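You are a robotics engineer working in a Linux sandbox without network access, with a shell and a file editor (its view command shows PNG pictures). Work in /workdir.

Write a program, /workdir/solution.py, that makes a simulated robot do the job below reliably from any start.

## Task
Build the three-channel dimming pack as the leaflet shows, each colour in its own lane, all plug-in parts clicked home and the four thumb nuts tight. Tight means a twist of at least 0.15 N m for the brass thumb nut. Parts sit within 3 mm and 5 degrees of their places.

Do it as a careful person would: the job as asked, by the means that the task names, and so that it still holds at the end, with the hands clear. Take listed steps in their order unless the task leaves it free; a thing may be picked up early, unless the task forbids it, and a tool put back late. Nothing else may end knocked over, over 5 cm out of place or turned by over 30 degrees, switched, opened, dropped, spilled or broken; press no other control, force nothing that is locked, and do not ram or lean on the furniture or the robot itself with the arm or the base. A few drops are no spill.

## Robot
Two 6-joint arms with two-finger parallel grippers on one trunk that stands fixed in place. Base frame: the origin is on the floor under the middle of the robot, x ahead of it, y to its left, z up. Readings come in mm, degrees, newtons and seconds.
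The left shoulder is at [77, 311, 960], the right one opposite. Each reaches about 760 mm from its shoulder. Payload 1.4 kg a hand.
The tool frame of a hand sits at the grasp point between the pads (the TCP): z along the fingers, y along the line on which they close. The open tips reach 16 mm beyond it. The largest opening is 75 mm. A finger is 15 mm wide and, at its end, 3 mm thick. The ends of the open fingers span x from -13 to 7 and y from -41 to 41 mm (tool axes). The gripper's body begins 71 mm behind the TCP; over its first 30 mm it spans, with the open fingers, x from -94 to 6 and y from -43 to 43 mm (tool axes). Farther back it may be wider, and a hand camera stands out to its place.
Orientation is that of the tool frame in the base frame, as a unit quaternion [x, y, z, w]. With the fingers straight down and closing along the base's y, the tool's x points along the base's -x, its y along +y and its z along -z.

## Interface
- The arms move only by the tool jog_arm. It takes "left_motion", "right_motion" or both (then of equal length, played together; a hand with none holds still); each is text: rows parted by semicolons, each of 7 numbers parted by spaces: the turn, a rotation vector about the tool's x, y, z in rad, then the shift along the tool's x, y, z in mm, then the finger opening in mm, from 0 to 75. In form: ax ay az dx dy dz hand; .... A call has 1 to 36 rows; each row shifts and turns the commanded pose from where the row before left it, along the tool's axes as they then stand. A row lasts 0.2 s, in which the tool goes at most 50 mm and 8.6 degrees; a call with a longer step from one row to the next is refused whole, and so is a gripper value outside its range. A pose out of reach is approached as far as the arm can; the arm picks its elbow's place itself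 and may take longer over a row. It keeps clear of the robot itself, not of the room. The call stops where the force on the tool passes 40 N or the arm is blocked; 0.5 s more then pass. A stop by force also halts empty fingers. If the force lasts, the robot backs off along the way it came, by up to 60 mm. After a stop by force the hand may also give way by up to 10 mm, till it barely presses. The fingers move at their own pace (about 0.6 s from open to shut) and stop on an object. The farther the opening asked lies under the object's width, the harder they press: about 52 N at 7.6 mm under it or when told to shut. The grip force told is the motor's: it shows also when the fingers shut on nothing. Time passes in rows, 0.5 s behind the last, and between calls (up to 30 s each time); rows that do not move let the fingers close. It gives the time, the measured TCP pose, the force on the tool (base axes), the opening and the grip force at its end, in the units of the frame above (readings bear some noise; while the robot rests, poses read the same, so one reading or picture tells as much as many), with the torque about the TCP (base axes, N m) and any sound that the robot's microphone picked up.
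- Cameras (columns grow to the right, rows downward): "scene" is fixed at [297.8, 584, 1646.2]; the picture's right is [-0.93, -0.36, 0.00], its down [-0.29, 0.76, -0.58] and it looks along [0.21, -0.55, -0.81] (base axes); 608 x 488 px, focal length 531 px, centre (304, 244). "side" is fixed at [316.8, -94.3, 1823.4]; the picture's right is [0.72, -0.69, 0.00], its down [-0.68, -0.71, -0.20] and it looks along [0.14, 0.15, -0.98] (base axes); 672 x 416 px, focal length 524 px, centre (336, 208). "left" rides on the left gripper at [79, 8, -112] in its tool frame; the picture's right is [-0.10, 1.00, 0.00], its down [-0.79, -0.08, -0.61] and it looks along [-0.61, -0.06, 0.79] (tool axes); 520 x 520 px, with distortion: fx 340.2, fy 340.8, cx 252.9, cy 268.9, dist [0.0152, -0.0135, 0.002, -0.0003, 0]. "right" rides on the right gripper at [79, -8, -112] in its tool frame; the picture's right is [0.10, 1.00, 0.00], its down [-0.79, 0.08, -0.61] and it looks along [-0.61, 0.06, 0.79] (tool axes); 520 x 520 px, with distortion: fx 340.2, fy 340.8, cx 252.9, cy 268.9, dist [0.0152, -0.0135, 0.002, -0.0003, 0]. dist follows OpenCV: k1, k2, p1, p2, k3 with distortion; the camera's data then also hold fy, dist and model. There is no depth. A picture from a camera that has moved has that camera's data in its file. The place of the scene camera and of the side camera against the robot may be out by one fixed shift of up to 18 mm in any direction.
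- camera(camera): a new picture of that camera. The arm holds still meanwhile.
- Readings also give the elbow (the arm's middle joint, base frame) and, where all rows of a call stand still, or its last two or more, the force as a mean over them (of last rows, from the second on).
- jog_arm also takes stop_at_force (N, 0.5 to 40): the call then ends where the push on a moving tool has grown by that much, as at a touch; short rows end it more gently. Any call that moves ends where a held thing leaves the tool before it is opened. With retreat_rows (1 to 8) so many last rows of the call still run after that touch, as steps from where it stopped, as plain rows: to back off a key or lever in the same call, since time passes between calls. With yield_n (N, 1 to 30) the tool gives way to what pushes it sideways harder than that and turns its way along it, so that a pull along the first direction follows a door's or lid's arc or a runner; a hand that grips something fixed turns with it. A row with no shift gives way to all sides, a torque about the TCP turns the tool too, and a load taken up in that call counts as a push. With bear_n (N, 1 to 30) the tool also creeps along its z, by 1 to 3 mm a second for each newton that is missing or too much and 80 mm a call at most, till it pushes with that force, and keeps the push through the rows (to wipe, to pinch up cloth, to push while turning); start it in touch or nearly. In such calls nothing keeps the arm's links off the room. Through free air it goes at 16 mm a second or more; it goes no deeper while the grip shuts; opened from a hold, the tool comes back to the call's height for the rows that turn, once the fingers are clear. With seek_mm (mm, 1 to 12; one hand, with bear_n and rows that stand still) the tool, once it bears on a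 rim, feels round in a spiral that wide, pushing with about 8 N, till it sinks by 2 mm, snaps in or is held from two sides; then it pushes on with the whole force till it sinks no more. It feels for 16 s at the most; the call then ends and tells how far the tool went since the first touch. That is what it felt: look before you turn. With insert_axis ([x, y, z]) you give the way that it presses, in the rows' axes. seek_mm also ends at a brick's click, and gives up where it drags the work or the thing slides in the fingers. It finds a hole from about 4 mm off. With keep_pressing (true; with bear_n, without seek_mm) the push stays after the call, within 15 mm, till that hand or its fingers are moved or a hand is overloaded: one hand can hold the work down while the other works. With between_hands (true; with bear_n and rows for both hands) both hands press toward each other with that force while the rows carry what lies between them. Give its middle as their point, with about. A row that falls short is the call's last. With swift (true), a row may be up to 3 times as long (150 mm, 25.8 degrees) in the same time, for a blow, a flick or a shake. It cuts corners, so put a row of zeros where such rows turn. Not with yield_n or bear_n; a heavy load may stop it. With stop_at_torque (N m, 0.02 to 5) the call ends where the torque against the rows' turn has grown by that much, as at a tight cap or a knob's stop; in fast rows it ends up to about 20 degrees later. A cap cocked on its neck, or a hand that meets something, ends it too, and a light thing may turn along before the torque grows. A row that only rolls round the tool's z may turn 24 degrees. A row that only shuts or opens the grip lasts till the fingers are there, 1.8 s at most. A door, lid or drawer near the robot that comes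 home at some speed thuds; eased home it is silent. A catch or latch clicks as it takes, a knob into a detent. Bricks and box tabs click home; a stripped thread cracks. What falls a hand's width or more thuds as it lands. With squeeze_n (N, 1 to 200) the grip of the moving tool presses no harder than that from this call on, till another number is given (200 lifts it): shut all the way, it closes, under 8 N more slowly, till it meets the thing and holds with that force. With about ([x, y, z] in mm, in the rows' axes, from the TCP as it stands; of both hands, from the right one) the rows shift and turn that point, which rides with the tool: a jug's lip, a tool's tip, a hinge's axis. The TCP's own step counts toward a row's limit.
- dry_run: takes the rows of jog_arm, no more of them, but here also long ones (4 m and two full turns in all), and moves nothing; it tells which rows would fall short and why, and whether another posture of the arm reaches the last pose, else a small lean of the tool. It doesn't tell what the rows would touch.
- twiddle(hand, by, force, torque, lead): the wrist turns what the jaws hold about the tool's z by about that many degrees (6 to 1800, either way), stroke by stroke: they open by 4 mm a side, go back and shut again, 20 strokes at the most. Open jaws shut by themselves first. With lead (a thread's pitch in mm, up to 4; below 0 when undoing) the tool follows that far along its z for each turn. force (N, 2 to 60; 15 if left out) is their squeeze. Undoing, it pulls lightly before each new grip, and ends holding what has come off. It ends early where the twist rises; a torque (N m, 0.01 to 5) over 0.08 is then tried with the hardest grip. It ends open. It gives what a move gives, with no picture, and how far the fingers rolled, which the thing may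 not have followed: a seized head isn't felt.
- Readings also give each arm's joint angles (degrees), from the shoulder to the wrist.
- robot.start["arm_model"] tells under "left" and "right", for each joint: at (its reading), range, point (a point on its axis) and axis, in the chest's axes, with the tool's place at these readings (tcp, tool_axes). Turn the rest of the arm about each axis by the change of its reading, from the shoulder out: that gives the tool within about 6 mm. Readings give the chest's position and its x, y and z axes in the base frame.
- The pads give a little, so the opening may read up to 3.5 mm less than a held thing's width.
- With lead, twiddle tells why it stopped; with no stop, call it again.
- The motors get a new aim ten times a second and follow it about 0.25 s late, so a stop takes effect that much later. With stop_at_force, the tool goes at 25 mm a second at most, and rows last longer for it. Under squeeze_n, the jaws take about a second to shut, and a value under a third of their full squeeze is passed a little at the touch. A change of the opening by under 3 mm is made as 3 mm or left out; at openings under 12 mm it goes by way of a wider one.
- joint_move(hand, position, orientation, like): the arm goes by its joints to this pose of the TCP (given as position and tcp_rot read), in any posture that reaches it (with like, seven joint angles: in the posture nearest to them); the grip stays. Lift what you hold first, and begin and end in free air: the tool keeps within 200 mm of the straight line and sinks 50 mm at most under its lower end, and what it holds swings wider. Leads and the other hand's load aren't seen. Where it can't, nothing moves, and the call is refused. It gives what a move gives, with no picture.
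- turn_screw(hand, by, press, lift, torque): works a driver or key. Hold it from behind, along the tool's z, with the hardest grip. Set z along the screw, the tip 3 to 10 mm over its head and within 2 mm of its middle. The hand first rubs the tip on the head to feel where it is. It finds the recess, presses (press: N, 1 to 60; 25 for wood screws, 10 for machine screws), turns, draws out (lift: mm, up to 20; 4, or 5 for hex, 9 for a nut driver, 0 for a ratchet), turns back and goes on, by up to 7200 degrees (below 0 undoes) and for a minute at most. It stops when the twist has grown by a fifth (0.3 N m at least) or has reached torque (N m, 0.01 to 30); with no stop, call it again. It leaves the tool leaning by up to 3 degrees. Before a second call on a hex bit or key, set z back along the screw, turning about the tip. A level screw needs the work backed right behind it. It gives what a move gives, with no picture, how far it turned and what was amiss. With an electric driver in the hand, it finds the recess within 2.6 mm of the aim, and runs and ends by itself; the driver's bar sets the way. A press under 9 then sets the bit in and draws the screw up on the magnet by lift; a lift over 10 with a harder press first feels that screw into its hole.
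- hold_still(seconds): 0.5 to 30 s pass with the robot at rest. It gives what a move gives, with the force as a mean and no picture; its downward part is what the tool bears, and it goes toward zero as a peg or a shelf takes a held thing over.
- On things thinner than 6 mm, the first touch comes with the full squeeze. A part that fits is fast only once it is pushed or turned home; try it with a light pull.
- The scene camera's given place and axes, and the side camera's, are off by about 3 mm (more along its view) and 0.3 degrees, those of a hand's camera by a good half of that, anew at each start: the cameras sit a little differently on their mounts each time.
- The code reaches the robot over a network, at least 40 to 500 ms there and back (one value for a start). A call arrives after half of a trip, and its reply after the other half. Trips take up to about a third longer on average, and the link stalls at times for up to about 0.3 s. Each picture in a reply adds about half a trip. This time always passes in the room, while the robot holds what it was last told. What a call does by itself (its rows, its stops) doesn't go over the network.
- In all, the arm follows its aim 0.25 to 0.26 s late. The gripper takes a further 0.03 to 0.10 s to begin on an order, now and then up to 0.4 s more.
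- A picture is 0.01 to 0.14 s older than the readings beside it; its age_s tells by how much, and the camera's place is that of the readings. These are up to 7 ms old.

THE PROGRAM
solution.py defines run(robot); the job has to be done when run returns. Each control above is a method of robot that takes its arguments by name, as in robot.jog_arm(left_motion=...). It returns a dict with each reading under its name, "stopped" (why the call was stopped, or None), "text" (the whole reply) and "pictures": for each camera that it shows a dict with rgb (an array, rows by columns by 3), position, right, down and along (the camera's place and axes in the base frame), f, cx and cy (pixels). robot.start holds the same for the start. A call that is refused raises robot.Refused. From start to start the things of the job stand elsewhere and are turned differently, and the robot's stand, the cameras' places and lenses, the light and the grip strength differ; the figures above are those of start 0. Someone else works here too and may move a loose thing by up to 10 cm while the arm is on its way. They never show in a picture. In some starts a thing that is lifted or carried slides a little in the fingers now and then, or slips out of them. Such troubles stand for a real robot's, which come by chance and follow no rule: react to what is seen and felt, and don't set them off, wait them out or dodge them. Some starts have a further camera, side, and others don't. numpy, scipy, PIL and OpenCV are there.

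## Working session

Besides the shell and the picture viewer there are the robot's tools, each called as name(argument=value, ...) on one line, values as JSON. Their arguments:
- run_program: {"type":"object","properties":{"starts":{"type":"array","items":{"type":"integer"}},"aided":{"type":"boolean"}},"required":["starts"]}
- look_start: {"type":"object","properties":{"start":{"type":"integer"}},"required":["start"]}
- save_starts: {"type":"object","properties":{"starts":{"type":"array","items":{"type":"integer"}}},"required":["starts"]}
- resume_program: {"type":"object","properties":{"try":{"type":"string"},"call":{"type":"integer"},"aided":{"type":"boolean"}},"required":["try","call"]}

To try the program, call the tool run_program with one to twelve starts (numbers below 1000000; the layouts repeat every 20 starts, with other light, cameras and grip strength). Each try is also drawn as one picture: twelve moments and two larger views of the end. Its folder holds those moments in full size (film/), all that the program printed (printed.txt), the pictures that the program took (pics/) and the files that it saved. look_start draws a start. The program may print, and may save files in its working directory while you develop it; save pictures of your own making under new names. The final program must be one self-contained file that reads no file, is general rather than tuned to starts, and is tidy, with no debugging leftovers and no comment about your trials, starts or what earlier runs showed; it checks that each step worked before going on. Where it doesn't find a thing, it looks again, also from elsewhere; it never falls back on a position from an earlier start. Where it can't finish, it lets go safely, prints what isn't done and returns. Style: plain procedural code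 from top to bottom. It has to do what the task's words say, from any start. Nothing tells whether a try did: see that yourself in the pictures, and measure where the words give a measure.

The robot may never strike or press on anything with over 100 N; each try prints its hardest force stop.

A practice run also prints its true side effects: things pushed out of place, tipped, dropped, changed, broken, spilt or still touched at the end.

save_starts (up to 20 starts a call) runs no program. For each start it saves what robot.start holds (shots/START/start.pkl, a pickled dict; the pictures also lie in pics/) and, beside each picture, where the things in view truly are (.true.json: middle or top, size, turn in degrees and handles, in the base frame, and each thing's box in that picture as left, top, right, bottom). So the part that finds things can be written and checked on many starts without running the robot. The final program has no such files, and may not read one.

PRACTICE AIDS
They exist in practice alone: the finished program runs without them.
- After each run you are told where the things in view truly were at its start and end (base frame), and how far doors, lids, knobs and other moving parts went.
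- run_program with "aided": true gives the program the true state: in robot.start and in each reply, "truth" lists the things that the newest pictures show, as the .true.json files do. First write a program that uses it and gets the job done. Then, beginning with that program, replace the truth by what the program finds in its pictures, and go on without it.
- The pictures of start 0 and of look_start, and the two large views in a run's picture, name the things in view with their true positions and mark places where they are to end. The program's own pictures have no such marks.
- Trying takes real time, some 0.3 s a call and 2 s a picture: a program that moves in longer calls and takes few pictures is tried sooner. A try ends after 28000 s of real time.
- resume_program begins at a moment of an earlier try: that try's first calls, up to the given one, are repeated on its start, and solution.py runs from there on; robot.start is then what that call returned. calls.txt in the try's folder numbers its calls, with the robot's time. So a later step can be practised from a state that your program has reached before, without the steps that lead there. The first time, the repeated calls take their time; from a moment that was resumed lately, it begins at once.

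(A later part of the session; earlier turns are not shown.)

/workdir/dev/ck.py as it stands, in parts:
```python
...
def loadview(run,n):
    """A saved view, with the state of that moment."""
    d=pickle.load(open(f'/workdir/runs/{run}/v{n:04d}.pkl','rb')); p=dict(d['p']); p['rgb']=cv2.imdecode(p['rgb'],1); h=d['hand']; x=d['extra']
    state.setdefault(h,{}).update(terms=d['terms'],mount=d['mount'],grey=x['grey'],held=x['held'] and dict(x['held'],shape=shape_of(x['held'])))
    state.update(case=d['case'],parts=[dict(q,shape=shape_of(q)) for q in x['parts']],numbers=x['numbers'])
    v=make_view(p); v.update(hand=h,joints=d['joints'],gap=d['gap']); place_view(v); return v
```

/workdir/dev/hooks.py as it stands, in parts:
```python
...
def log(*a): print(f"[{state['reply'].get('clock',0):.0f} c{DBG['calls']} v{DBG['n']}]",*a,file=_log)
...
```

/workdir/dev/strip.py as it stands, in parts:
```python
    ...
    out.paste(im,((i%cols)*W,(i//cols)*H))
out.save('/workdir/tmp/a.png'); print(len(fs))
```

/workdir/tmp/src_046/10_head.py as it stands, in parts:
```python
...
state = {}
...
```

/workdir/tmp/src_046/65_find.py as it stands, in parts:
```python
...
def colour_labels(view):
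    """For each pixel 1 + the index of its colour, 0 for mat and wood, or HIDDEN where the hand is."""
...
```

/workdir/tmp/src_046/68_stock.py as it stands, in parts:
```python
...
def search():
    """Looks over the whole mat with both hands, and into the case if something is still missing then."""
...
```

```bash
cd /workdir; cp tmp/solution_046.py solution.py; for s in 221 222 223 224 225 226; do echo "== $s"; awk '/INJECT/{f=1} /DONE fit_part/{if(f)print; f=0} f' runs/049_start$s/log.txt | grep "INJECT\|TROUBLE\|examined\|found\|PUSH\|DONE\|GONE\|SHORT\|plan " | cut -c1-170 | head -48; done
```

```text
== 221
[500 c333 v109] INJECT outlet lost
[510 c341 v112]   examined white outlet [109.5 318.5   6.7] tilt 1 score 0.95 lead 0.14 marks 0.98 sunk 0.12 3 views
[510 c341 v112] plan white outlet [109.5 318.5   6.7] tilt 1 score 0.95 lead 0.14 marks 0.98 sunk 0.12 ('left', 34.0, '1.0', 't16 y-1', 't16 y-1', True)
[549 c369 v118] TROUBLE injected loss
[643 c434 v143]   examined white outlet [-106.9 -486.     4. ] tilt 132 score -0.97 lead 0.00 marks 0.00 sunk -3.16 3 views
[654 c442 v146]   examined white outlet [ 99.6 -93.7   3.6] tilt 90 score -0.75 lead 0.13 marks 0.00 sunk 1.76 3 views
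[668 c450 v149]   examined white outlet [-117.8 -454.9   11.9] tilt 134 score -0.93 lead 0.01 marks 0.00 sunk -11.07 3 views
[682 c458 v152]   examined white outlet [ -82.1 -498.9    5.4] tilt 180 score -0.92 lead 0.00 marks 0.00 sunk -9.91 3 views
[694 c466 v155]   examined white outlet [122.8 -63.6   8.6] tilt 103 score -1.22 lead 0.03 marks 0.00 sunk 28.87 3 views
[707 c474 v158]   examined white outlet [-143.9 -461.5   12.8] tilt 135 score -0.92 lead 0.01 marks 0.00 sunk -9.88 3 views
[719 c482 v161]   examined white outlet [ 77.1 -14.2  13.7] tilt 123 score -0.65 lead 0.00 marks 0.00 sunk 3.59 3 views
[735 c491 v164]   examined white outlet [129.  84.  40.] tilt 41 score -0.59 lead 0.03 marks -0.04 sunk -24.96 3 views
[764 c510 v171]   examined white outlet [ 37.9 -61.5  21.4] tilt 1 score 0.63 lead 0.12 marks 0.98 sunk -14.65 3 views
[764 c510 v171]   found white outlet [ 37.9 -61.5  21.4] tilt 1 score 0.63 lead 0.12 marks 0.98 sunk -14.65
[764 c510 v171]   PUSH white outlet [ 37.9 -61.5  21.4] tilt 1 score 0.63 lead 0.12 marks 0.98 sunk -14.65 right t4 y135
[780 c523 v174]   PUSHED True [-2.36 -0.72  2.08  0.01  0.22  0.1 ]
[783 c525 v174] CK 525 DONE fit_part outlet white rss 271 cpu 47
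[783 c525 v174] INJECT fuse lost
[795 c533 v177]   examined yellow fuse [-121.7  -42.4    2. ] tilt 1 score 0.75 lead 0.11 marks 0.91 sunk -1.17 3 views
[795 c533 v177] plan yellow fuse [-121.7  -42.4    2. ] tilt 1 score 0.75 lead 0.11 marks 0.91 sunk -1.17 ('left', 12.0, '0.7', 't0 y30', 't-0 y-90', True)
[836 c560 v183] TROUBLE injected loss
[954 c642 v216]   examined yellow fuse [ 0.4 61.2 14.2] tilt 1 score 0.60 lead 0.08 marks 0.82 sunk -12.66 7 views
[954 c642 v216]   found yellow fuse [ 0.4 61.2 14.2] tilt 1 score 0.60 lead 0.08 marks 0.82 sunk -12.66
[954 c642 v216]   PUSH yellow fuse [ 0.4 61.2 14.2] tilt 1 score 0.60 lead 0.08 marks 0.82 sunk -12.66 left t4 y-135
[969 c654 v219]   PUSHED True [-0.89 -0.48  1.78 -0.26 -0.08 -0.57]
[972 c656 v219] CK 656 DONE fit_part fuse yellow rss 271 cpu 55
[1293 c879 v275] INJECT dimmer pushfail
[1304 c887 v278]   examined green dimmer [-11.5 187.2   5.4] tilt 89 score 0.66 lead 0.26 marks 0.00 sunk -0.09 3 views
[1304 c887 v278] plan green dimmer [-11.5 187.2   5.4] tilt 89 score 0.66 lead 0.26 marks 0.00 sunk -0.09 ('left', 36.0, '0.7', 't-21 y16', 't56 y40', False)
[1336 c909 v284]   examined green dimmer [-24.3 180.6   2.5] tilt 1 score 0.70 lead 0.31 marks -0.12 sunk 0.04 3 views
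[1336 c909 v284] plan green dimmer [-24.3 180.6   2.5] tilt 1 score 0.70 lead 0.31 marks -0.12 sunk 0.04 ('left', 36.0, '1.3', 't0 y39', 't-0 y-1', True)
[1371 c934 v292]   SHORT dimmer [ 0.11  0.15  3.17 -0.14  0.1   0.18]
[1375 c937 v292] TROUBLE the dimmer did not go home
[1394 c953 v296]   examined green dimmer [-36.3   5.2  22.8] tilt 151 score -0.48 lead 0.04 marks 0.00 sunk -1.55 3 views
[1493 c1019 v324]   examined green dimmer [ 7.1 94.3 17.2] tilt 87 score -0.27 lead 0.07 marks 0.00 sunk -6.50 3 views
[1506 c1027 v327]   examined green dimmer [ 1.3 35.5 15.3] tilt 135 score -0.38 lead 0.01 marks 0.00 sunk 2.02 3 views
[1518 c1035 v330]   examined green dimmer [-40.6  13.2  19.1] tilt 125 score -0.40 lead 0.06 marks 0.00 sunk -3.21 3 views
[1532 c1044 v333]   examined green dimmer [  1.5 -32.2  20.8] tilt 109 score -0.37 lead 0.05 marks 0.00 sunk -5.78 3 views
[1544 c1052 v336]   examined green dimmer [-35.2 -62.4  14.8] tilt 134 score -0.17 lead 0.05 marks 0.00 sunk 2.20 3 views
[1556 c1060 v339]   examined green dimmer [ -1.3 -85.4  17.5] tilt 27 score -0.34 lead 0.05 marks 0.42 sunk -7.64 3 views
[1568 c1068 v342]   examined green dimmer [-36.7 -92.7  25.5] tilt 81 score -0.32 lead 0.06 marks 0.72 sunk -10.80 3 views
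[1584 c1077 v345]   examined green dimmer [-48.3  43.   13.8] tilt 66 score -0.41 lead 0.02 marks 0.00 sunk 0.30 3 views
[1598 c1087 v349]   examined green dimmer [42.5 36.7 21.5] tilt 48 score -0.20 lead 0.07 marks 0.71 sunk -7.71 4 views
[1612 c1096 v352]   examined green dimmer [-38.2 -24.9  29.1] tilt 90 score -0.38 lead 0.09 marks 0.87 sunk -20.68 3 views
[1625 c1104 v355]   examined green dimmer [ 26.6 -91.5  17.5] tilt 78 score -0.26 lead 0.03 marks 0.00 sunk -7.06 3 views
[1640 c1113 v358]   examined green dimmer [31.9 98.  14.3] tilt 36 score -0.23 lead 0.11 marks 0.68 sunk -2.52 3 views
[1640 c1113 v358] TROUBLE no green dimmer was found
[1733 c1177 v383]   examined green dimmer [52.8 93.6 13.3] tilt 66 score -0.65 lead 0.04 marks 0.00 sunk 17.26 3 views
== 222
[306 c221 v64] INJECT outlet lost
[319 c230 v67]   examined white outlet [129.8 181.8   6.2] tilt 0 score 0.92 lead 0.15 marks 0.98 sunk 0.64 3 views
[319 c230 v67] plan white outlet [129.8 181.8   6.2] tilt 0 score 0.92 lead 0.15 marks 0.98 sunk 0.64 ('right', 34.0, '0.8', 't28 y49', 't28 y-1', True)
[355 c255 v73] TROUBLE injected loss
[448 c319 v98]   examined white outlet [256.8   2.4  12.4] tilt 117 score -0.50 lead 0.03 marks 0.00 sunk -9.06 3 views
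[458 c327 v101]   examined white outlet [251.2 129.1  12.2] tilt 126 score -0.38 lead 0.03 marks 0.00 sunk -11.08 3 views
[468 c335 v104]   examined white outlet [248.7  45.5  13.1] tilt 124 score -0.51 lead 0.10 marks 0.00 sunk -12.29 3 views
[479 c343 v107]   examined white outlet [ 265.5 -178.1   10.7] tilt 121 score -0.27 lead 0.03 marks 0.00 sunk -4.67 3 views
[489 c351 v110]   examined white outlet [252.9  81.5   7.8] tilt 63 score -0.33 lead 0.06 marks 0.81 sunk -6.00 3 views
[503 c360 v113]   examined white outlet [239.1 160.2  20.2] tilt 29 score -0.37 lead 0.01 marks 0.00 sunk -5.90 3 views
[516 c369 v116]   examined white outlet [248.9 -46.3  11.4] tilt 56 score -0.39 lead 0.14 marks 0.73 sunk -5.62 3 views
[529 c377 v119]   examined white outlet [ 260.2 -117.2   12.4] tilt 117 score -0.39 lead 0.01 marks 0.00 sunk -6.78 3 views
[540 c385 v122]   examined white outlet [254.8 -72.2   6.1] tilt 54 score -0.49 lead 0.03 marks 0.42 sunk -2.18 3 views
[554 c394 v125]   examined white outlet [265.1 201.6   9.4] tilt 141 score -0.40 lead 0.03 marks 0.00 sunk -8.09 3 views
[568 c403 v128]   examined white outlet [ 250.1 -142.7    8.6] tilt 122 score -0.44 lead 0.05 marks 0.74 sunk -3.27 3 views
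[579 c411 v131]   examined white outlet [ 276.5 -192.4    4.3] tilt 141 score -0.37 lead 0.00 marks 0.00 sunk 2.48 3 views
[591 c421 v135]   found white outlet [36.9 61.2 22.6] tilt 89 score 0.40 lead 0.21 marks 0.00 sunk -14.41
[603 c429 v138]   examined white outlet [38.  63.1 21.6] tilt 2 score 0.69 lead 0.15 marks 0.98 sunk -14.71 3 views
[603 c429 v138]   PUSH white outlet [38.  63.1 21.6] tilt 2 score 0.69 lead 0.15 marks 0.98 sunk -14.71 right t4 y-76
[618 c439 v141]   PUSHED True [-1.16 -0.65  1.65  0.12 -0.15  0.3 ]
[620 c441 v141] CK 441 DONE fit_part outlet white rss 271 cpu 49
[970 c706 v215] INJECT fuse pushfail
[984 c715 v218]   examined yellow fuse [  0.4 286.7   0.8] tilt 1 score 0.82 lead 0.11 marks 0.98 sunk 1.28 3 views
[984 c715 v218] plan yellow fuse [  0.4 286.7   0.8] tilt 1 score 0.82 lead 0.11 marks 0.98 sunk 1.28 ('left', 24.0, '2.5', 't1 y20', 't-0 y-0', False)
[1011 c738 v224]   examined yellow fuse [ 11.7 154.6   1.3] tilt 1 score 0.80 lead 0.13 marks 0.98 sunk 0.26 3 views
[1011 c738 v224] plan yellow fuse [ 11.7 154.6   1.3] tilt 1 score 0.80 lead 0.13 marks 0.98 sunk 0.26 ('right', 12.0, '0.8', 't-0 y90', 't-0 y89', True)
[1051 c767 v232]   SHORT fuse [ 0.15 -0.32  2.64 -0.47 -0.18 -0.02]
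[1054 c770 v232] TROUBLE the fuse did not go home
[1072 c786 v236]   examined yellow fuse [ 3.1  2.9 11.5] tilt 45 score -0.27 lead 0.02 marks 0.71 sunk -4.18 3 views
[1166 c853 v264]   examined yellow fuse [108.9 303.1  -4.4] tilt 89 score 0.82 lead 0.24 marks 0.00 sunk 1.84 3 views
[1166 c853 v264] plan yellow fuse [108.9 303.1  -4.4] tilt 89 score 0.82 lead 0.24 marks 0.00 sunk 1.84 ('left', 24.0, '0.1', 't11 y-4', 't10 y80', False)
[1199 c878 v270]   examined yellow fuse [113.7 298.5  -4.6] tilt 90 score 1.03 lead 0.31 marks 0.93 sunk 2.67 3 views
[1199 c878 v270] plan yellow fuse [113.7 298.5  -4.6] tilt 90 score 1.03 lead 0.31 marks 0.93 sunk 2.67 ('left', 24.0, '-0.1', 't-34 y78', 't53 y-0', False)
[1231 c902 v276]   examined yellow fuse [  8.1 158.4   1.3] tilt 1 score 0.85 lead 0.12 marks 0.98 sunk 0.28 3 views
[1231 c902 v276] plan yellow fuse [  8.1 158.4   1.3] tilt 1 score 0.85 lead 0.12 marks 0.98 sunk 0.28 ('right', 12.0, '0.5', 't-0 y90', 't-0 y89', True)
[1258 c923 v280] TROUBLE the right arm cannot bring the fuse to its seat
[1284 c946 v285]   examined yellow fuse [115.7 -11.6   1.4] tilt 0 score 0.79 lead 0.12 marks 0.91 sunk -0.03 3 views
[1284 c946 v285] plan yellow fuse [115.7 -11.6   1.4] tilt 0 score 0.79 lead 0.12 marks 0.91 sunk -0.03 ('right', 12.0, '1.3', 't-4 y90', 't-4 y89', True)
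[1301 c962 v289] TROUBLE the right arm cannot bring the fuse to its seat
[1347 c992 v298]   examined yellow fuse [115.  -11.4   1.7] tilt 0 score 0.65 lead 0.01 marks 0.15 sunk -0.58 7 views
[1347 c992 v298] plan yellow fuse [115.  -11.4   1.7] tilt 0 score 0.65 lead 0.01 marks 0.15 sunk -0.58 ('right', 12.0, '1.5', 't-4 y-90', 't-4 y89', True)
[1372 c1012 v302] TROUBLE the right arm cannot bring the fuse to its seat
[1404 c1035 v307]   examined yellow fuse [118.1 -10.8   1.7] tilt 1 score 0.81 lead 0.13 marks 0.98 sunk -0.64 3 views
[1404 c1035 v307] plan yellow fuse [118.1 -10.8   1.7] tilt 1 score 0.81 lead 0.13 marks 0.98 sunk -0.64 ('right', 24.0, '1.7', 't9 y0', 't8 y-1', True)
[1468 c1077 v317]   SHORT fuse [-1.67 -0.7  -8.7   0.03  1.25  0.25]
[1471 c1080 v317] TROUBLE the fuse did not go home
[1505 c1106 v325]   examined yellow fuse [-4.8  2.   5.6] tilt 55 score -0.22 lead 0.01 marks 0.93 sunk 2.47 7 views
[1597 c1172 v353]   examined yellow fuse [-7.6 -5.4 27.9] tilt 94 score -0.18 lead 0.06 marks -0.03 sunk -27.09 3 views
== 223
[404 c289 v80] INJECT outlet pushfail
[418 c298 v83]   examined white outlet [ 69.8 276.4   6.4] tilt 0 score 0.89 lead 0.14 marks 0.98 sunk 0.26 3 views
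[418 c298 v83] plan white outlet [ 69.8 276.4   6.4] tilt 0 score 0.89 lead 0.14 marks 0.98 sunk 0.26 ('right', 28.0, '2.2', 't52 y12', 't52 y10', False)
[465 c333 v89]   examined white outlet [  52.9 -154.6    6.6] tilt 1 score 0.83 lead 0.16 marks 0.98 sunk 0.14 3 views
[465 c333 v89] plan white outlet [  52.9 -154.6    6.6] tilt 1 score 0.83 lead 0.16 marks 0.98 sunk 0.14 ('right', 34.0, '1.7', 't3 y101', 't4 y-0', True)
[512 c368 v100]   SHORT outlet [-0.09 -0.07  4.97  0.12  0.1  -0.24]
[516 c371 v100] TROUBLE the outlet did not go home
[551 c395 v108]   examined white outlet [37.1  0.1 21.8] tilt 0 score 0.44 lead 0.07 marks 0.48 sunk -15.24 7 views
[551 c395 v108]   PUSH white outlet [37.1  0.1 21.8] tilt 0 score 0.44 lead 0.07 marks 0.48 sunk -15.24 right t4 y-75
[564 c407 v111]   PUSHED False [-0.02 -0.35  7.53 -0.19  0.45  0.25]
[567 c409 v111] TROUBLE the outlet did not go home
[587 c425 v115]   examined white outlet [37.5  0.5 21.8] tilt 1 score 0.65 lead 0.14 marks 0.98 sunk -15.05 3 views
[587 c425 v115] plan white outlet [37.5  0.5 21.8] tilt 1 score 0.65 lead 0.14 marks 0.98 sunk -15.05 ('right', 28.0, '2.3', 't-3 y90', 't-4 y90', True)
[621 c452 v122] CK 452 DONE fit_part outlet white rss 269 cpu 43
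[957 c691 v183] INJECT fuse short
[990 c708 v190]   examined yellow fuse [149.8 277.8  -4.4] tilt 90 score 0.80 lead 0.03 marks 0.47 sunk 1.71 7 views
[990 c708 v190] plan yellow fuse [149.8 277.8  -4.4] tilt 90 score 0.80 lead 0.03 marks 0.47 sunk 1.71 ('left', 24.0, '-0.1', 't14 y-18', 't14 y-80', False)
[1020 c732 v196]   examined yellow fuse [125.8 294.8  -4.1] tilt 90 score 0.91 lead 0.27 marks 0.93 sunk 1.22 3 views
[1020 c732 v196] plan yellow fuse [125.8 294.8  -4.1] tilt 90 score 0.91 lead 0.27 marks 0.93 sunk 1.22 ('left', 24.0, '-0.6', 't-34 y100', 't53 y-80', False)
[1063 c762 v202]   examined yellow fuse [127.8  -9.8   1.7] tilt 1 score 0.91 lead 0.11 marks 0.98 sunk -0.33 3 views
[1063 c762 v202] plan yellow fuse [127.8  -9.8   1.7] tilt 1 score 0.91 lead 0.11 marks 0.98 sunk -0.33 ('right', 12.0, '0.1', 't16 y11', 't16 y90', True)
[1108 c794 v211]   SHORT fuse [ 0.06  0.44  3.49  0.38 -0.41  0.09]
[1112 c797 v211] TROUBLE the fuse did not go home
[1131 c813 v215]   examined yellow fuse [  1.  -62.2   7.9] tilt 90 score -0.20 lead 0.04 marks 0.87 sunk -5.47 3 views
[1198 c860 v236]   GONE yellow nut [-63.9 175.9  -3. ] tilt 3 score 0.80 lead 0.46 marks 1.96 sunk -8.70
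[1198 c860 v236]   found yellow nut [-94.8 172.7 -16.8] tilt 180 score 0.90 lead 0.39 marks 1.96 sunk 1.61
[1214 c871 v240] TROUBLE no yellow fuse was found
[1318 c946 v269]   examined yellow fuse [-63.4 112.6  49.1] tilt 35 score -0.41 lead 0.06 marks 0.63 sunk -53.73 3 views
[1318 c946 v269] TROUBLE no yellow fuse was found
[1443 c1029 v302]   examined yellow fuse [ -0.  -62.5  14.4] tilt 1 score 0.52 lead 0.06 marks 0.75 sunk -12.83 7 views
[1443 c1029 v302]   found yellow fuse [ -0.  -62.5  14.4] tilt 1 score 0.52 lead 0.06 marks 0.75 sunk -12.83
[1443 c1029 v302] plan yellow fuse [ -0.  -62.5  14.4] tilt 1 score 0.52 lead 0.06 marks 0.75 sunk -12.83 ('right', 12.0, '1.5', 't-3 y90', 't-4 y89', True)
[1480 c1056 v309] CK 1056 DONE fit_part fuse yellow rss 269 cpu 77
[1480 c1056 v309] INJECT dimmer lost
[1495 c1065 v312]   examined red dimmer [ 92.5 203.7   4.4] tilt 90 score 0.80 lead 0.18 marks 0.87 sunk 1.82 3 views
[1495 c1065 v312] plan red dimmer [ 92.5 203.7   4.4] tilt 90 score 0.80 lead 0.18 marks 0.87 sunk 1.82 ('left', 36.0, '0.4', 't42 y30', 't-36 y80', False)
[1534 c1095 v318]   examined red dimmer [100.1 216.1   1.9] tilt 0 score 0.88 lead 0.48 marks 0.85 sunk 0.99 3 views
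[1534 c1095 v318] plan red dimmer [100.1 216.1   1.9] tilt 0 score 0.88 lead 0.48 marks 0.85 sunk 0.99 ('left', 36.0, '1.2', 't-0 y80', 't-0 y-1', True)
[1570 c1122 v324] TROUBLE injected loss
[1674 c1197 v353]   examined red dimmer [-36.6  59.8  18.2] tilt 60 score -0.17 lead 0.00 marks 0.64 sunk -6.32 3 views
[1686 c1205 v356]   examined red dimmer [-39.4 100.7  18.2] tilt 87 score -0.29 lead 0.08 marks 0.00 sunk -7.51 3 views
[1789 c1277 v387]   examined red dimmer [-35.2  55.6  13.1] tilt 94 score -0.21 lead 0.01 marks 0.00 sunk -6.46 6 views
[1799 c1285 v390]   examined red dimmer [-36.8  83.2  24. ] tilt 21 score -0.29 lead 0.12 marks 0.95 sunk -14.73 3 views
[1811 c1293 v393]   examined red dimmer [-44.   30.3  38.5] tilt 94 score -0.17 lead 0.03 marks 0.87 sunk -26.98 3 views
< truncated lines 145-160 >
...80', 't53 y-40', False)
[678 c404 v119]   examined white outlet [-11.5 155.2   7.2] tilt 0 score 0.93 lead 0.14 marks 0.86 sunk -1.44 3 views
[678 c404 v119] plan white outlet [-11.5 155.2   7.2] tilt 0 score 0.93 lead 0.14 marks 0.86 sunk -1.44 ('right', 28.0, '1.7', 't16 y49', 't16 y88', True)
[732 c437 v127] CK 437 DONE fit_part outlet white rss 261 cpu 47
[732 c437 v127] INJECT fuse lost
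[749 c446 v130]   examined yellow fuse [ 76.8 177.5   2. ] tilt 1 score 0.88 lead 0.12 marks 0.98 sunk -1.15 3 views
[749 c446 v130] plan yellow fuse [ 76.8 177.5   2. ] tilt 1 score 0.88 lead 0.12 marks 0.98 sunk -1.15 ('left', 12.0, '0.7', 't0 y-90', 't-0 y-93', True)
[789 c471 v136] TROUBLE injected loss
[918 c549 v166]   examined yellow fuse [-0.3 61.7 15. ] tilt 0 score 0.55 lead 0.10 marks 0.91 sunk -13.66 4 views
[918 c549 v166]   found yellow fuse [-0.3 61.7 15. ] tilt 0 score 0.55 lead 0.10 marks 0.91 sunk -13.66
[918 c549 v166]   PUSH yellow fuse [-0.3 61.7 15. ] tilt 0 score 0.55 lead 0.10 marks 0.91 sunk -13.66 left t4 y-138
[935 c560 v169]   PUSHED True [-0.37  0.78  1.23  0.01  0.29  0.03]
[938 c562 v169] CK 562 DONE fit_part fuse yellow rss 261 cpu 54
[1203 c725 v215] INJECT dimmer lost
[1215 c733 v218]   examined green dimmer [-66.3 183.7   5.6] tilt 90 score 0.85 lead 0.37 marks 0.86 sunk -0.46 3 views
[1215 c733 v218] plan green dimmer [-66.3 183.7   5.6] tilt 90 score 0.85 lead 0.37 marks 0.86 sunk -0.46 ('right', 36.0, '2.2', 't54 y60', 't-33 y-80', False)
[1264 c763 v224]   examined green dimmer [103.4  -8.3   2.4] tilt 0 score 0.69 lead 0.36 marks 0.19 sunk -0.18 3 views
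[1264 c763 v224] plan green dimmer [103.4  -8.3   2.4] tilt 0 score 0.69 lead 0.36 marks 0.19 sunk -0.18 ('right', 36.0, '1.3', 't0 y-81', 't-0 y-3', True)
[1310 c790 v231] TROUBLE injected loss
[1432 c864 v260]   examined green dimmer [  7.8 -31.8  14.1] tilt 83 score -0.31 lead 0.01 marks 0.37 sunk -1.40 3 views
[1445 c872 v263]   examined green dimmer [-43.6  -7.6  24.9] tilt 91 score -0.16 lead 0.04 marks 0.87 sunk -16.35 3 views
[1459 c880 v266]   examined green dimmer [ 29.3 -93.1  20. ] tilt 126 score -0.31 lead 0.07 marks 0.00 sunk -4.48 3 views
[1476 c889 v269]   examined green dimmer [-1.7 91.4 24.1] tilt 48 score -0.33 lead 0.03 marks 0.72 sunk -8.58 3 views
[1492 c898 v272]   examined green dimmer [ 5.9 30.3 23.7] tilt 42 score -0.28 lead 0.03 marks 0.39 sunk -11.43 3 views
[1506 c906 v275]   examined green dimmer [-21.6  28.4  33.9] tilt 34 score -0.37 lead 0.04 marks 0.17 sunk -22.38 3 views
[1519 c914 v278]   examined green dimmer [-41.3 -80.   29.6] tilt 43 score -0.39 lead 0.04 marks 0.04 sunk -16.99 3 views
[1533 c922 v281]   examined green dimmer [ 29.3 -33.7  22.4] tilt 50 score -0.21 lead 0.04 marks 0.74 sunk -6.63 3 views
[1547 c930 v284]   examined green dimmer [-13.4 -78.3  31.4] tilt 46 score -0.29 lead 0.11 marks 0.93 sunk -16.30 3 views
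[1560 c938 v287]   examined green dimmer [-44.7 -49.8  29.8] tilt 78 score -0.39 lead 0.03 marks 0.51 sunk -17.57 3 views
[1578 c947 v290]   examined green dimmer [31.  95.6 14.2] tilt 19 score -0.23 lead 0.12 marks 0.95 sunk -6.39 3 views
[1594 c956 v293]   examined green dimmer [37.3 32.9 12.9] tilt 43 score -0.29 lead 0.01 marks 0.14 sunk 2.67 3 views
[1708 c1022 v321]   examined green dimmer [  6.1 -33.   20.4] tilt 41 score -0.22 lead 0.14 marks 0.95 sunk -5.93 3 views
[1724 c1032 v325]   examined green dimmer [-40.5 -11.3  33.1] tilt 93 score -0.17 lead 0.04 marks 0.92 sunk -26.83 4 views
[1738 c1040 v328]   examined green dimmer [ 18.5 -95.   23.3] tilt 128 score -0.36 lead 0.00 marks 0.00 sunk -7.89 3 views
[1752 c1048 v331]   examined green dimmer [ 3.5 31.1 22.6] tilt 14 score -0.24 lead 0.04 marks 0.38 sunk -15.61 3 views
[1769 c1057 v334]   examined green dimmer [ 2.3 90.  24.1] tilt 44 score -0.29 lead 0.03 marks 0.63 sunk -11.62 3 views
[1785 c1066 v337]   examined green dimmer [-40.4 -80.8  24.7] tilt 76 score -0.22 lead 0.08 marks 0.80 sunk -15.48 3 views
[1798 c1074 v340]   examined green dimmer [-15.3 -96.7  17.6] tilt 45 score -0.43 lead 0.02 marks 0.11 sunk -3.16 3 views
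== 225
[225 c147 v52] INJECT outlet lost
[239 c156 v55]   examined white outlet [ 61.1 183.6   6.4] tilt 0 score 0.91 lead 0.15 marks 0.98 sunk 0.51 3 views
[239 c156 v55] plan white outlet [ 61.1 183.6   6.4] tilt 0 score 0.91 lead 0.15 marks 0.98 sunk 0.51 ('left', 34.0, '1.2', 't12 y-67', 't12 y-1', True)
[278 c185 v61] TROUBLE injected loss
[373 c250 v86]   examined white outlet [  97.8 -141.7   18.9] tilt 137 score -0.65 lead 0.03 marks 0.00 sunk -2.83 3 views
[385 c255 v87] TROUBLE the right arm was stopped: stopped in row 18 (right hand): the arm was blocked; the commanded pose is now the measured one
[488 c320 v112]   examined white outlet [122.3 -37.4  14.8] tilt 120 score -0.53 lead 0.03 marks 0.00 sunk -4.06 3 views
[500 c328 v115]   examined white outlet [121.8 -69.6  10.8] tilt 90 score -0.58 lead 0.03 marks 0.00 sunk 10.27 3 views
[511 c336 v118]   examined white outlet [  85.2 -104.3    6.5] tilt 90 score -0.57 lead 0.01 marks 0.00 sunk 1.85 3 views
[523 c344 v121]   examined white outlet [ 92.2 -47.6  10.7] tilt 104 score -0.75 lead 0.03 marks 0.00 sunk 4.35 3 views
[536 c352 v124]   examined white outlet [ 127.3 -103.4   16.4] tilt 50 score -0.94 lead 0.09 marks -0.97 sunk 15.44 3 views
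[548 c360 v127]   examined white outlet [110.5  -0.9  21.8] tilt 89 score -0.62 lead 0.00 marks 0.00 sunk -9.37 3 views
[560 c368 v130]   examined white outlet [142.7 -36.6  10.8] tilt 148 score -0.62 lead 0.05 marks 0.00 sunk 6.33 3 views
[572 c376 v133]   examined white outlet [133.2   4.4   9.4] tilt 160 score -0.74 lead 0.00 marks 0.00 sunk 13.75 3 views
[583 c384 v136]   examined white outlet [105.7 -86.1  28.8] tilt 92 score -0.70 lead 0.05 marks 0.00 sunk -17.80 3 views
[595 c392 v139]   examined white outlet [  78.9 -143.6   16.4] tilt 131 score -0.75 lead 0.01 marks 0.00 sunk 4.26 3 views
[607 c400 v142]   examined white outlet [ 91.4 -23.8  28.9] tilt 180 score -0.58 lead 0.04 marks 0.00 sunk -22.23 3 views
[619 c408 v145]   examined white outlet [ 129.5 -119.4    9.8] tilt 161 score -0.71 lead 0.15 marks 0.00 sunk 14.45 3 views
[648 c426 v152]   examined white outlet [36.  62.1 21.2] tilt 2 score 0.68 lead 0.15 marks 0.98 sunk -14.15 3 views
[648 c426 v152]   found white outlet [36.  62.1 21.2] tilt 2 score 0.68 lead 0.15 marks 0.98 sunk -14.15
[648 c426 v152]   PUSH white outlet [36.  62.1 21.2] tilt 2 score 0.68 lead 0.15 marks 0.98 sunk -14.15 right t4 y134
[663 c439 v155]   PUSHED True [-1.32  0.14  0.88  0.2   0.66  0.51]
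[665 c441 v155] CK 441 DONE fit_part outlet white rss 269 cpu 59
[1139 c778 v248] INJECT fuse lost
[1154 c787 v251]   examined yellow fuse [ 49.3 282.7  -4.2] tilt 89 score 0.78 lead 0.18 marks 0.00 sunk 1.26 3 views
[1154 c787 v251] plan yellow fuse [ 49.3 282.7  -4.2] tilt 89 score 0.78 lead 0.18 marks 0.00 sunk 1.26 ('left', 24.0, '0.4', 't-1 y10', 't-2 y80', False)
[1188 c812 v257]   examined yellow fuse [ 45.9 295.3  -4. ] tilt 90 score 0.91 lead 0.29 marks 0.90 sunk 1.05 3 views
[1188 c812 v257] plan yellow fuse [ 45.9 295.3  -4. ] tilt 90 score 0.91 lead 0.29 marks 0.90 sunk 1.05 ('left', 24.0, '0.4', 't-2 y-98', 't-2 y60', False)
[1228 c838 v263]   examined yellow fuse [ 46.1 296.   -4.1] tilt 90 score 0.92 lead 0.29 marks 0.93 sunk 0.97 3 views
[1228 c838 v263] plan yellow fuse [ 46.1 296.   -4.1] tilt 90 score 0.92 lead 0.29 marks 0.93 sunk 0.97 ('left', 24.0, '0.0', 't-30 y-121', 't54 y-120', False)
[1263 c863 v269]   examined yellow fuse [-106.9  128.7    2.3] tilt 1 score 0.86 lead 0.12 marks 0.98 sunk -1.76 3 views
[1263 c863 v269] plan yellow fuse [-106.9  128.7    2.3] tilt 1 score 0.86 lead 0.12 marks 0.98 sunk -1.76 ('right', 12.0, '0.8', 't0 y-31', 't-0 y89', True)
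[1300 c887 v275] TROUBLE injected loss
[1406 c962 v304]   examined yellow fuse [-169.3  313.2   -4.4] tilt 89 score 0.58 lead 0.11 marks 0.00 sunk -9.51 3 views
[1406 c962 v304] plan yellow fuse [-169.3  313.2   -4.4] tilt 89 score 0.58 lead 0.11 marks 0.00 sunk -9.51 ('left', 24.0, '-1.9', 't-25 y-92', 't55 y-120', False)
[1441 c988 v310]   examined yellow fuse [-108.1  130.2    2. ] tilt 1 score 0.86 lead 0.11 marks 0.97 sunk -1.12 3 views
[1441 c988 v310] plan yellow fuse [-108.1  130.2    2. ] tilt 1 score 0.86 lead 0.11 marks 0.97 sunk -1.12 ('right', 12.0, '0.5', 't0 y-33', 't-0 y89', True)
[1466 c1004 v314] TROUBLE the right arm cannot bring the fuse to its seat
[1497 c1029 v319]   examined yellow fuse [ 99.2 -15.4   1.6] tilt 1 score 0.83 lead 0.14 marks 0.97 sunk -0.21 3 views
[1497 c1029 v319] plan yellow fuse [ 99.2 -15.4   1.6] tilt 1 score 0.83 lead 0.14 marks 0.97 sunk -0.21 ('right', 12.0, '1.3', 't-4 y106', 't-4 y89', True)
[1519 c1048 v323] TROUBLE the right arm cannot bring the fuse to its seat
[1630 c1124 v353]   examined yellow fuse [-3.8 -2.2 37.8] tilt 66 score -0.17 lead 0.05 marks 0.60 sunk -32.80 4 views
[1640 c1132 v356]   examined yellow fuse [ 4.2 27.3 29.2] tilt 93 score -0.22 lead 0.05 marks 0.76 sunk -29.67 3 views
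[1652 c1140 v359]   examined yellow fuse [  1.7 -26.9  15.2] tilt 90 score -0.18 lead 0.08 marks 0.73 sunk -12.75 3 views
[1750 c1206 v387]   examined yellow fuse [-5.2 -2.  42.8] tilt 112 score -0.16 lead 0.11 marks 0.39 sunk -36.73 3 views
[1762 c1214 v390]   examined yellow fuse [ 7.4 28.5 30.2] tilt 87 score -0.28 lead 0.05 marks 0.35 sunk -29.21 3 views
[1774 c1222 v393]   examined yellow fuse [ 15.5 -25.   20.8] tilt 44 score -0.34 lead 0.03 marks 0.24 sunk -16.88 3 views
[1774 c1222 v393] TROUBLE no yellow fuse was found
== 226
[346 c232 v72] INJECT outlet lost
[356 c240 v75]   examined white outlet [149.  252.1   6. ] tilt 0 score 0.85 lead 0.15 marks 0.98 sunk 1.38 3 views
[356 c240 v75] plan white outlet [149.  252.1   6. ] tilt 0 score 0.85 lead 0.15 marks 0.98 sunk 1.38 ('left', 34.0, '0.9', 't20 y-1', 't20 y-2', True)
[390 c266 v81] TROUBLE injected loss
[489 c331 v106]   examined white outlet [214.2   1.8  20.8] tilt 152 score -0.42 lead 0.04 marks 0.00 sunk -18.67 3 views
[502 c340 v109]   examined white outlet [214.6  67.2  19. ] tilt 109 score -0.44 lead 0.00 marks 0.00 sunk -15.26 3 views
[517 c349 v112]   examined white outlet [162.8 -18.9  28.6] tilt 171 score -0.64 lead 0.07 marks 0.00 sunk -19.41 3 views
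[528 c357 v115]   examined white outlet [211.9 -43.2  27.2] tilt 125 score -0.52 lead 0.00 marks 0.00 sunk -24.98 3 views
[543 c366 v118]   examined white outlet [211.4 144.9  20.9] tilt 107 score -0.47 lead 0.10 marks 0.00 sunk -16.09 3 views
[557 c375 v121]   examined white outlet [171.6 -51.4  22.5] tilt 119 score -0.48 lead 0.01 marks 0.00 sunk -6.59 3 views
[571 c384 v124]   examined white outlet [214.  101.2  18.8] tilt 150 score -0.44 lead 0.01 marks 0.00 sunk -14.80 3 views
[585 c393 v127]   examined white outlet [220.1 -84.9  13.5] tilt 49 score -0.45 lead 0.01 marks 0.00 sunk -10.20 3 views
[596 c401 v130]   examined white outlet [218.7  34.2  11.6] tilt 120 score -0.42 lead 0.05 marks 0.00 sunk -11.57 3 views
[610 c410 v133]   examined white outlet [230.5 120.7  12.8] tilt 146 score -0.39 lead 0.06 marks 0.00 sunk -10.29 3 views
[625 c419 v136]   examined white outlet [ -63.2 -490.1    7.9] tilt 88 score -0.91 lead 0.01 marks 0.00 sunk -13.59 3 views
[636 c427 v139]   examined white outlet [ 219.9 -121.    13.6] tilt 89 score -0.37 lead 0.02 marks -0.00 sunk -12.55 3 views
[649 c437 v143]   found white outlet [36.4  1.3 21.7] tilt 2 score 0.58 lead 0.14 marks 0.98 sunk -14.63
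[662 c445 v146]   examined white outlet [36.3  0.3 21.8] tilt 1 score 0.66 lead 0.14 marks 0.98 sunk -14.91 3 views
[662 c445 v146]   PUSH white outlet [36.3  0.3 21.8] tilt 1 score 0.66 lead 0.14 marks 0.98 sunk -14.91 right t4 y133
[688 c462 v149]   PUSHED True [-2.73 -0.88  2.31  0.25  0.19  0.28]
[691 c465 v149] CK 465 DONE fit_part outlet white rss 270 cpu 49
[1105 c755 v232] INJECT fuse pushfail
[1119 c764 v235]   examined yellow fuse [188.5 399.6 -10.5] tilt 179 score 0.45 lead 0.17 marks 0.00 sunk 2.39 3 views
[1119 c764 v235] plan yellow fuse [188.5 399.6 -10.5] tilt 179 score 0.45 lead 0.17 marks 0.00 sunk 2.39 ('left', 24.0, '-1.0', 't49 y74', 't-30 y80', False)
[1154 c789 v241]   examined yellow fuse [ 53.4 323.9  -4.6] tilt 90 score 0.90 lead 0.29 marks 0.93 sunk 2.88 3 views
[1154 c789 v241] plan yellow fuse [ 53.4 323.9  -4.6] tilt 90 score 0.90 lead 0.29 marks 0.93 sunk 2.88 ('left', 24.0, '-0.3', 't-30 y-99', 't54 y-0', False)
[1198 c819 v247]   examined yellow fuse [ -16.6 -153.9    1.6] tilt 0 score 0.82 lead 0.11 marks 0.98 sunk -0.23 3 views
[1198 c819 v247] plan yellow fuse [ -16.6 -153.9    1.6] tilt 0 score 0.82 lead 0.11 marks 0.98 sunk -0.23 ('right', 12.0, '0.8', 't0 y89', 't-0 y89', True)
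[1236 c848 v256]   SHORT fuse [ 0.23 -0.18  2.67 -0.72 -0.19 -0.1 ]
[1240 c851 v256] TROUBLE the fuse did not go home
[1280 c875 v264]   examined yellow fuse [  0.  -62.7  15.1] tilt 1 score 0.47 lead 0.07 marks 0.74 sunk -13.50 7 views
[1280 c875 v264]   PUSH yellow fuse [  0.  -62.7  15.1] tilt 1 score 0.47 lead 0.07 marks 0.74 sunk -13.50 right t4 y-62
[1290 c886 v267]   PUSHED False [-0.72 -0.46  5.28 -0.14  0.42  0.18]
[1292 c888 v267] TROUBLE the fuse did not go home
[1329 c912 v275]   examined yellow fuse [  0.7 -63.4  14.1] tilt 179 score 0.32 lead 0.06 marks 0.00 sunk -12.53 7 views
[1329 c912 v275] plan yellow fuse [  0.7 -63.4  14.1] tilt 179 score 0.32 lead 0.06 marks 0.00 sunk -12.53 ('right', 12.0, '0.2', 't48 y88', 't-33 y-70', False)
[1371 c940 v281]   examined yellow fuse [ -65.5 -183.8    2. ] tilt 90 score 0.68 lead 0.27 marks 0.86 sunk 0.95 3 views
[1371 c940 v281] plan yellow fuse [ -65.5 -183.8    2. ] tilt 90 score 0.68 lead 0.27 marks 0.86 sunk 0.95 ('right', 12.0, '0.8', 't-30 y-70', 't54 y70', False)
[1410 c967 v287]   examined yellow fuse [ -69.8 -185.3    1.4] tilt 1 score 0.69 lead 0.10 marks 0.81 sunk -0.00 3 views
[1410 c967 v287] plan yellow fuse [ -69.8 -185.3    1.4] tilt 1 score 0.69 lead 0.10 marks 0.81 sunk -0.00 ('right', 12.0, '1.3', 't-4 y70', 't-4 y88', True)
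[1447 c996 v294] CK 996 DONE fit_part fuse yellow rss 273 cpu 81
[1447 c996 v294] INJECT dimmer short
[1462 c1005 v297]   examined red dimmer [ 31.3 164.2   4.9] tilt 90 score 0.63 lead 0.29 marks 0.00 sunk 0.91 3 views
[1462 c1005 v297] plan red dimmer [ 31.3 164.2   4.9] tilt 90 score 0.63 lead 0.29 marks 0.00 sunk 0.91 ('left', 36.0, '2.6', 't6 y-48', 't6 y60', False)
[1497 c1028 v303]   examined red dimmer [ 29.1 155.4   5.1] tilt 90 score 0.77 lead 0.32 marks 0.85 sunk 0.41 3 views
[1497 c1028 v303] plan red dimmer [ 29.1 155.4   5.1] tilt 90 score 0.77 lead 0.32 marks 0.85 sunk 0.41 ('left', 36.0, '2.0', 't-30 y60', 't54 y-100', False)
[1533 c1055 v309]   examined red dimmer [ 31.3 159.3   2.1] tilt 0 score 0.66 lead 0.34 marks 0.23 sunk 0.78 3 views
[1533 c1055 v309] plan red dimmer [ 31.3 159.3   2.1] tilt 0 score 0.66 lead 0.34 marks 0.23 sunk 0.78 ('left', 36.0, '1.3', 't-0 y80', 't-0 y-2', True)
```

```bash
cd /workdir/dev && cat > labs.py <<'E'
"""labs.py run:n ... : views with their colour labels."""
from ck import *
PAL=np.array([[0,0,0],[255,0,0],[0,200,0],[0,0,255],[255,220,0],[255,255,255],[0,0,0],[0,0,0],[0,0,0],[90,90,90]],np.uint8)
tiles=[]
for a in sys.argv[1:]:
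    run,n=a.split(':'); v=loadview(run,int(n)); L=colour_labels(v)
    im=v['image'][0:270,100:420].copy(); lb=PAL[L][0:270,100:420]
    cv2.putText(im,a[-9:],(3,14),0,.5,(255,255,0),1)
    tiles.append(np.vstack([im,lb]))
while len(tiles)%5: tiles.append(0*tiles[0])
cv2.imwrite('/workdir/tmp/a.png',np.vstack([np.hstack(tiles[i:i+5]) for i in range(0,len(tiles),5)])[...,::-1])
E
python3 labs.py 049_start221:294 049_start221:295 049_start221:296 049_start222:234 049_start222:235 049_start223:213 049_start223:214 049_start223:351 049_start223:352 049_start223:353
```

```text
(no output)
```

View /workdir/tmp/a.png

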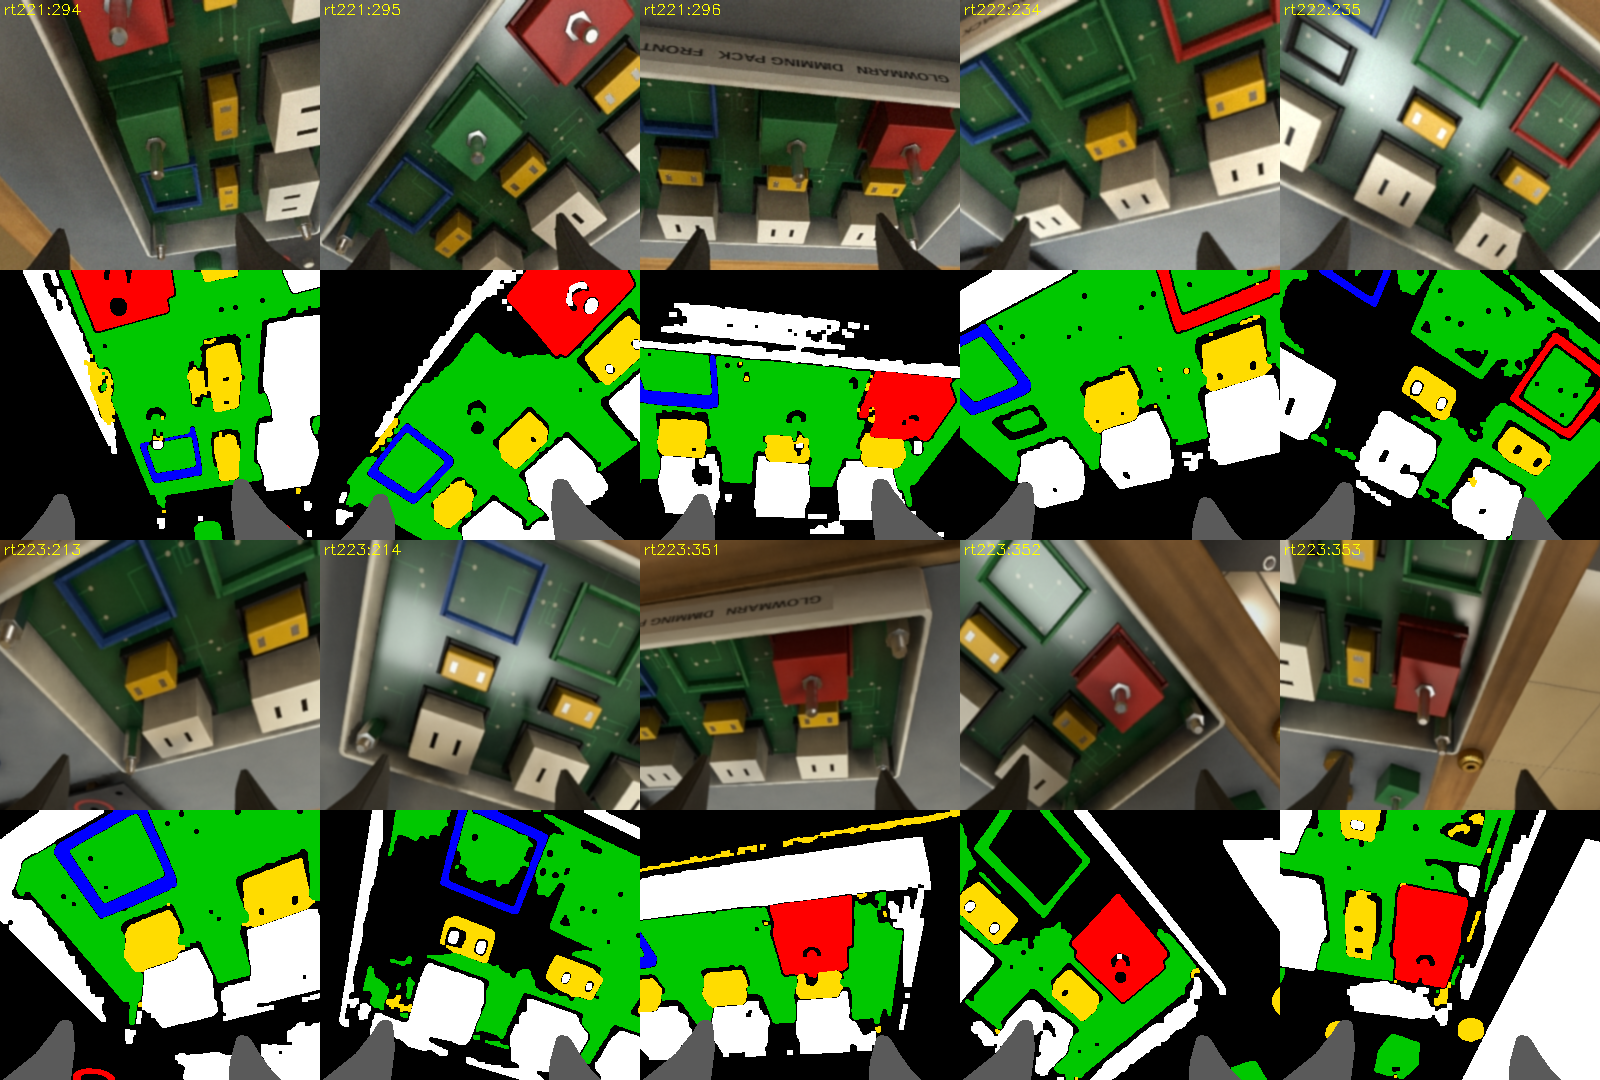

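```bash
cd /workdir && python3 - <<'E'
import glob,re
for f in sorted(glob.glob('runs/0[34]*_start*/log.txt')):
    L=open(f).read().split('\n')
    for i,l in enumerate(L):
        if 'TROUBLE' in l and ('left the tool' in l or 'slipped' in l):
            j=i
            while j>0 and ' shut ' not in L[j]: j-=1
            p=j
            while p>0 and not re.search(r'\] (plan|aside|pinch)',L[p]): p-=1
            ph='lineup' if any('line_up' in x for x in L[j:i]) else 'carry' if any('refit' in x for x in L[j:i]) else 'lift'
            c=lambda s:int(re.search(r' c(\d+)',s)[1])
            nxt=next((x for x in L[i+1:] if ' found ' in x or 'TROUBLE' in x),'')
            print(f[5:-8],' '.join(L[p].split()[3:6]),'seat' if L[p].endswith('True)') else 'stage',ph,c(l)-c(L[j]),'|',' '.join(nxt.split()[3:12]))
E
```

```text
036_start41 aside ('left', np.float64(36.0), stage lift 2 | found blue dimmer [-170.6 320.7 0.9] tilt 125 score
036_start49 plan yellow fuse stage carry 3 | found yellow fuse [-24.3 450.3 -13.8] tilt 89 score
036_start49 plan green dimmer seat lift 1 | found green dimmer [-128.5 101.2 2.7] tilt 1 score
036_start56 plan yellow nut stage lift 1 | found yellow nut [-96.1 242.6 -16.6] tilt 180 score
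039_start105 plan yellow nut seat carry 3 | found yellow nut [-158.9 123.3 -1.1] tilt 4 score
040_start123 aside ('left', np.float64(24.0), stage carry 3 | found yellow nut [-95. 130. -5.8] tilt 179 score
040_start124 plan blue dimmer stage lift 1 | found blue dimmer [-29. 310.2 5.6] tilt 90 score
040_start126 plan yellow nut seat carry 3 | found yellow nut [-56.8 192.6 -5.6] tilt 178 score
040_start136 aside ('left', np.float64(24.0), stage lift 1 | found yellow fuse [-60.3 323.1 -10.4] tilt 90 score
043_start140 plan blue dimmer seat carry 3 | found blue dimmer [-38.6 -57.5 19.4] tilt 23 score
043_start142 plan red dimmer seat carry 3 | found red dimmer [ 55.1 160.7 1.6] tilt 1
045_start199 aside ('left', np.float64(24.0), stage carry 5 | found yellow nut [-62.2 329.8 1.4] tilt 90 score
```

```bash
cd /workdir/dev && cat > chroma.py <<'E'
from ck import *
tiles=[]
for a in sys.argv[1:]:
    run,n=a.split(':'); v=loadview(run,int(n))
    r,g,b=np.moveaxis(v['image']/np.float32(state[v['hand']]['grey'])+.025,-1,0)
    f=lambda x,lo,hi: cv2.applyColorMap(np.uint8(np.clip((x-lo)/(hi-lo),0,1)*255),cv2.COLORMAP_JET)[0:270,100:420,::-1]
    im=v['image'][0:270,100:420].copy()
    tiles.append(np.vstack([im,f(np.log(g/r),0,1.2),f(np.log(g/b),0,1.2),f(np.log(b/r),-.5,.5)]))
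cv2.imwrite('/workdir/tmp/a.png',np.hstack(tiles)[...,::-1])
E
python3 chroma.py 049_start221:294 049_start221:295 049_start221:296 049_start224:261 049_start224:262
```

```text
(no output)
```

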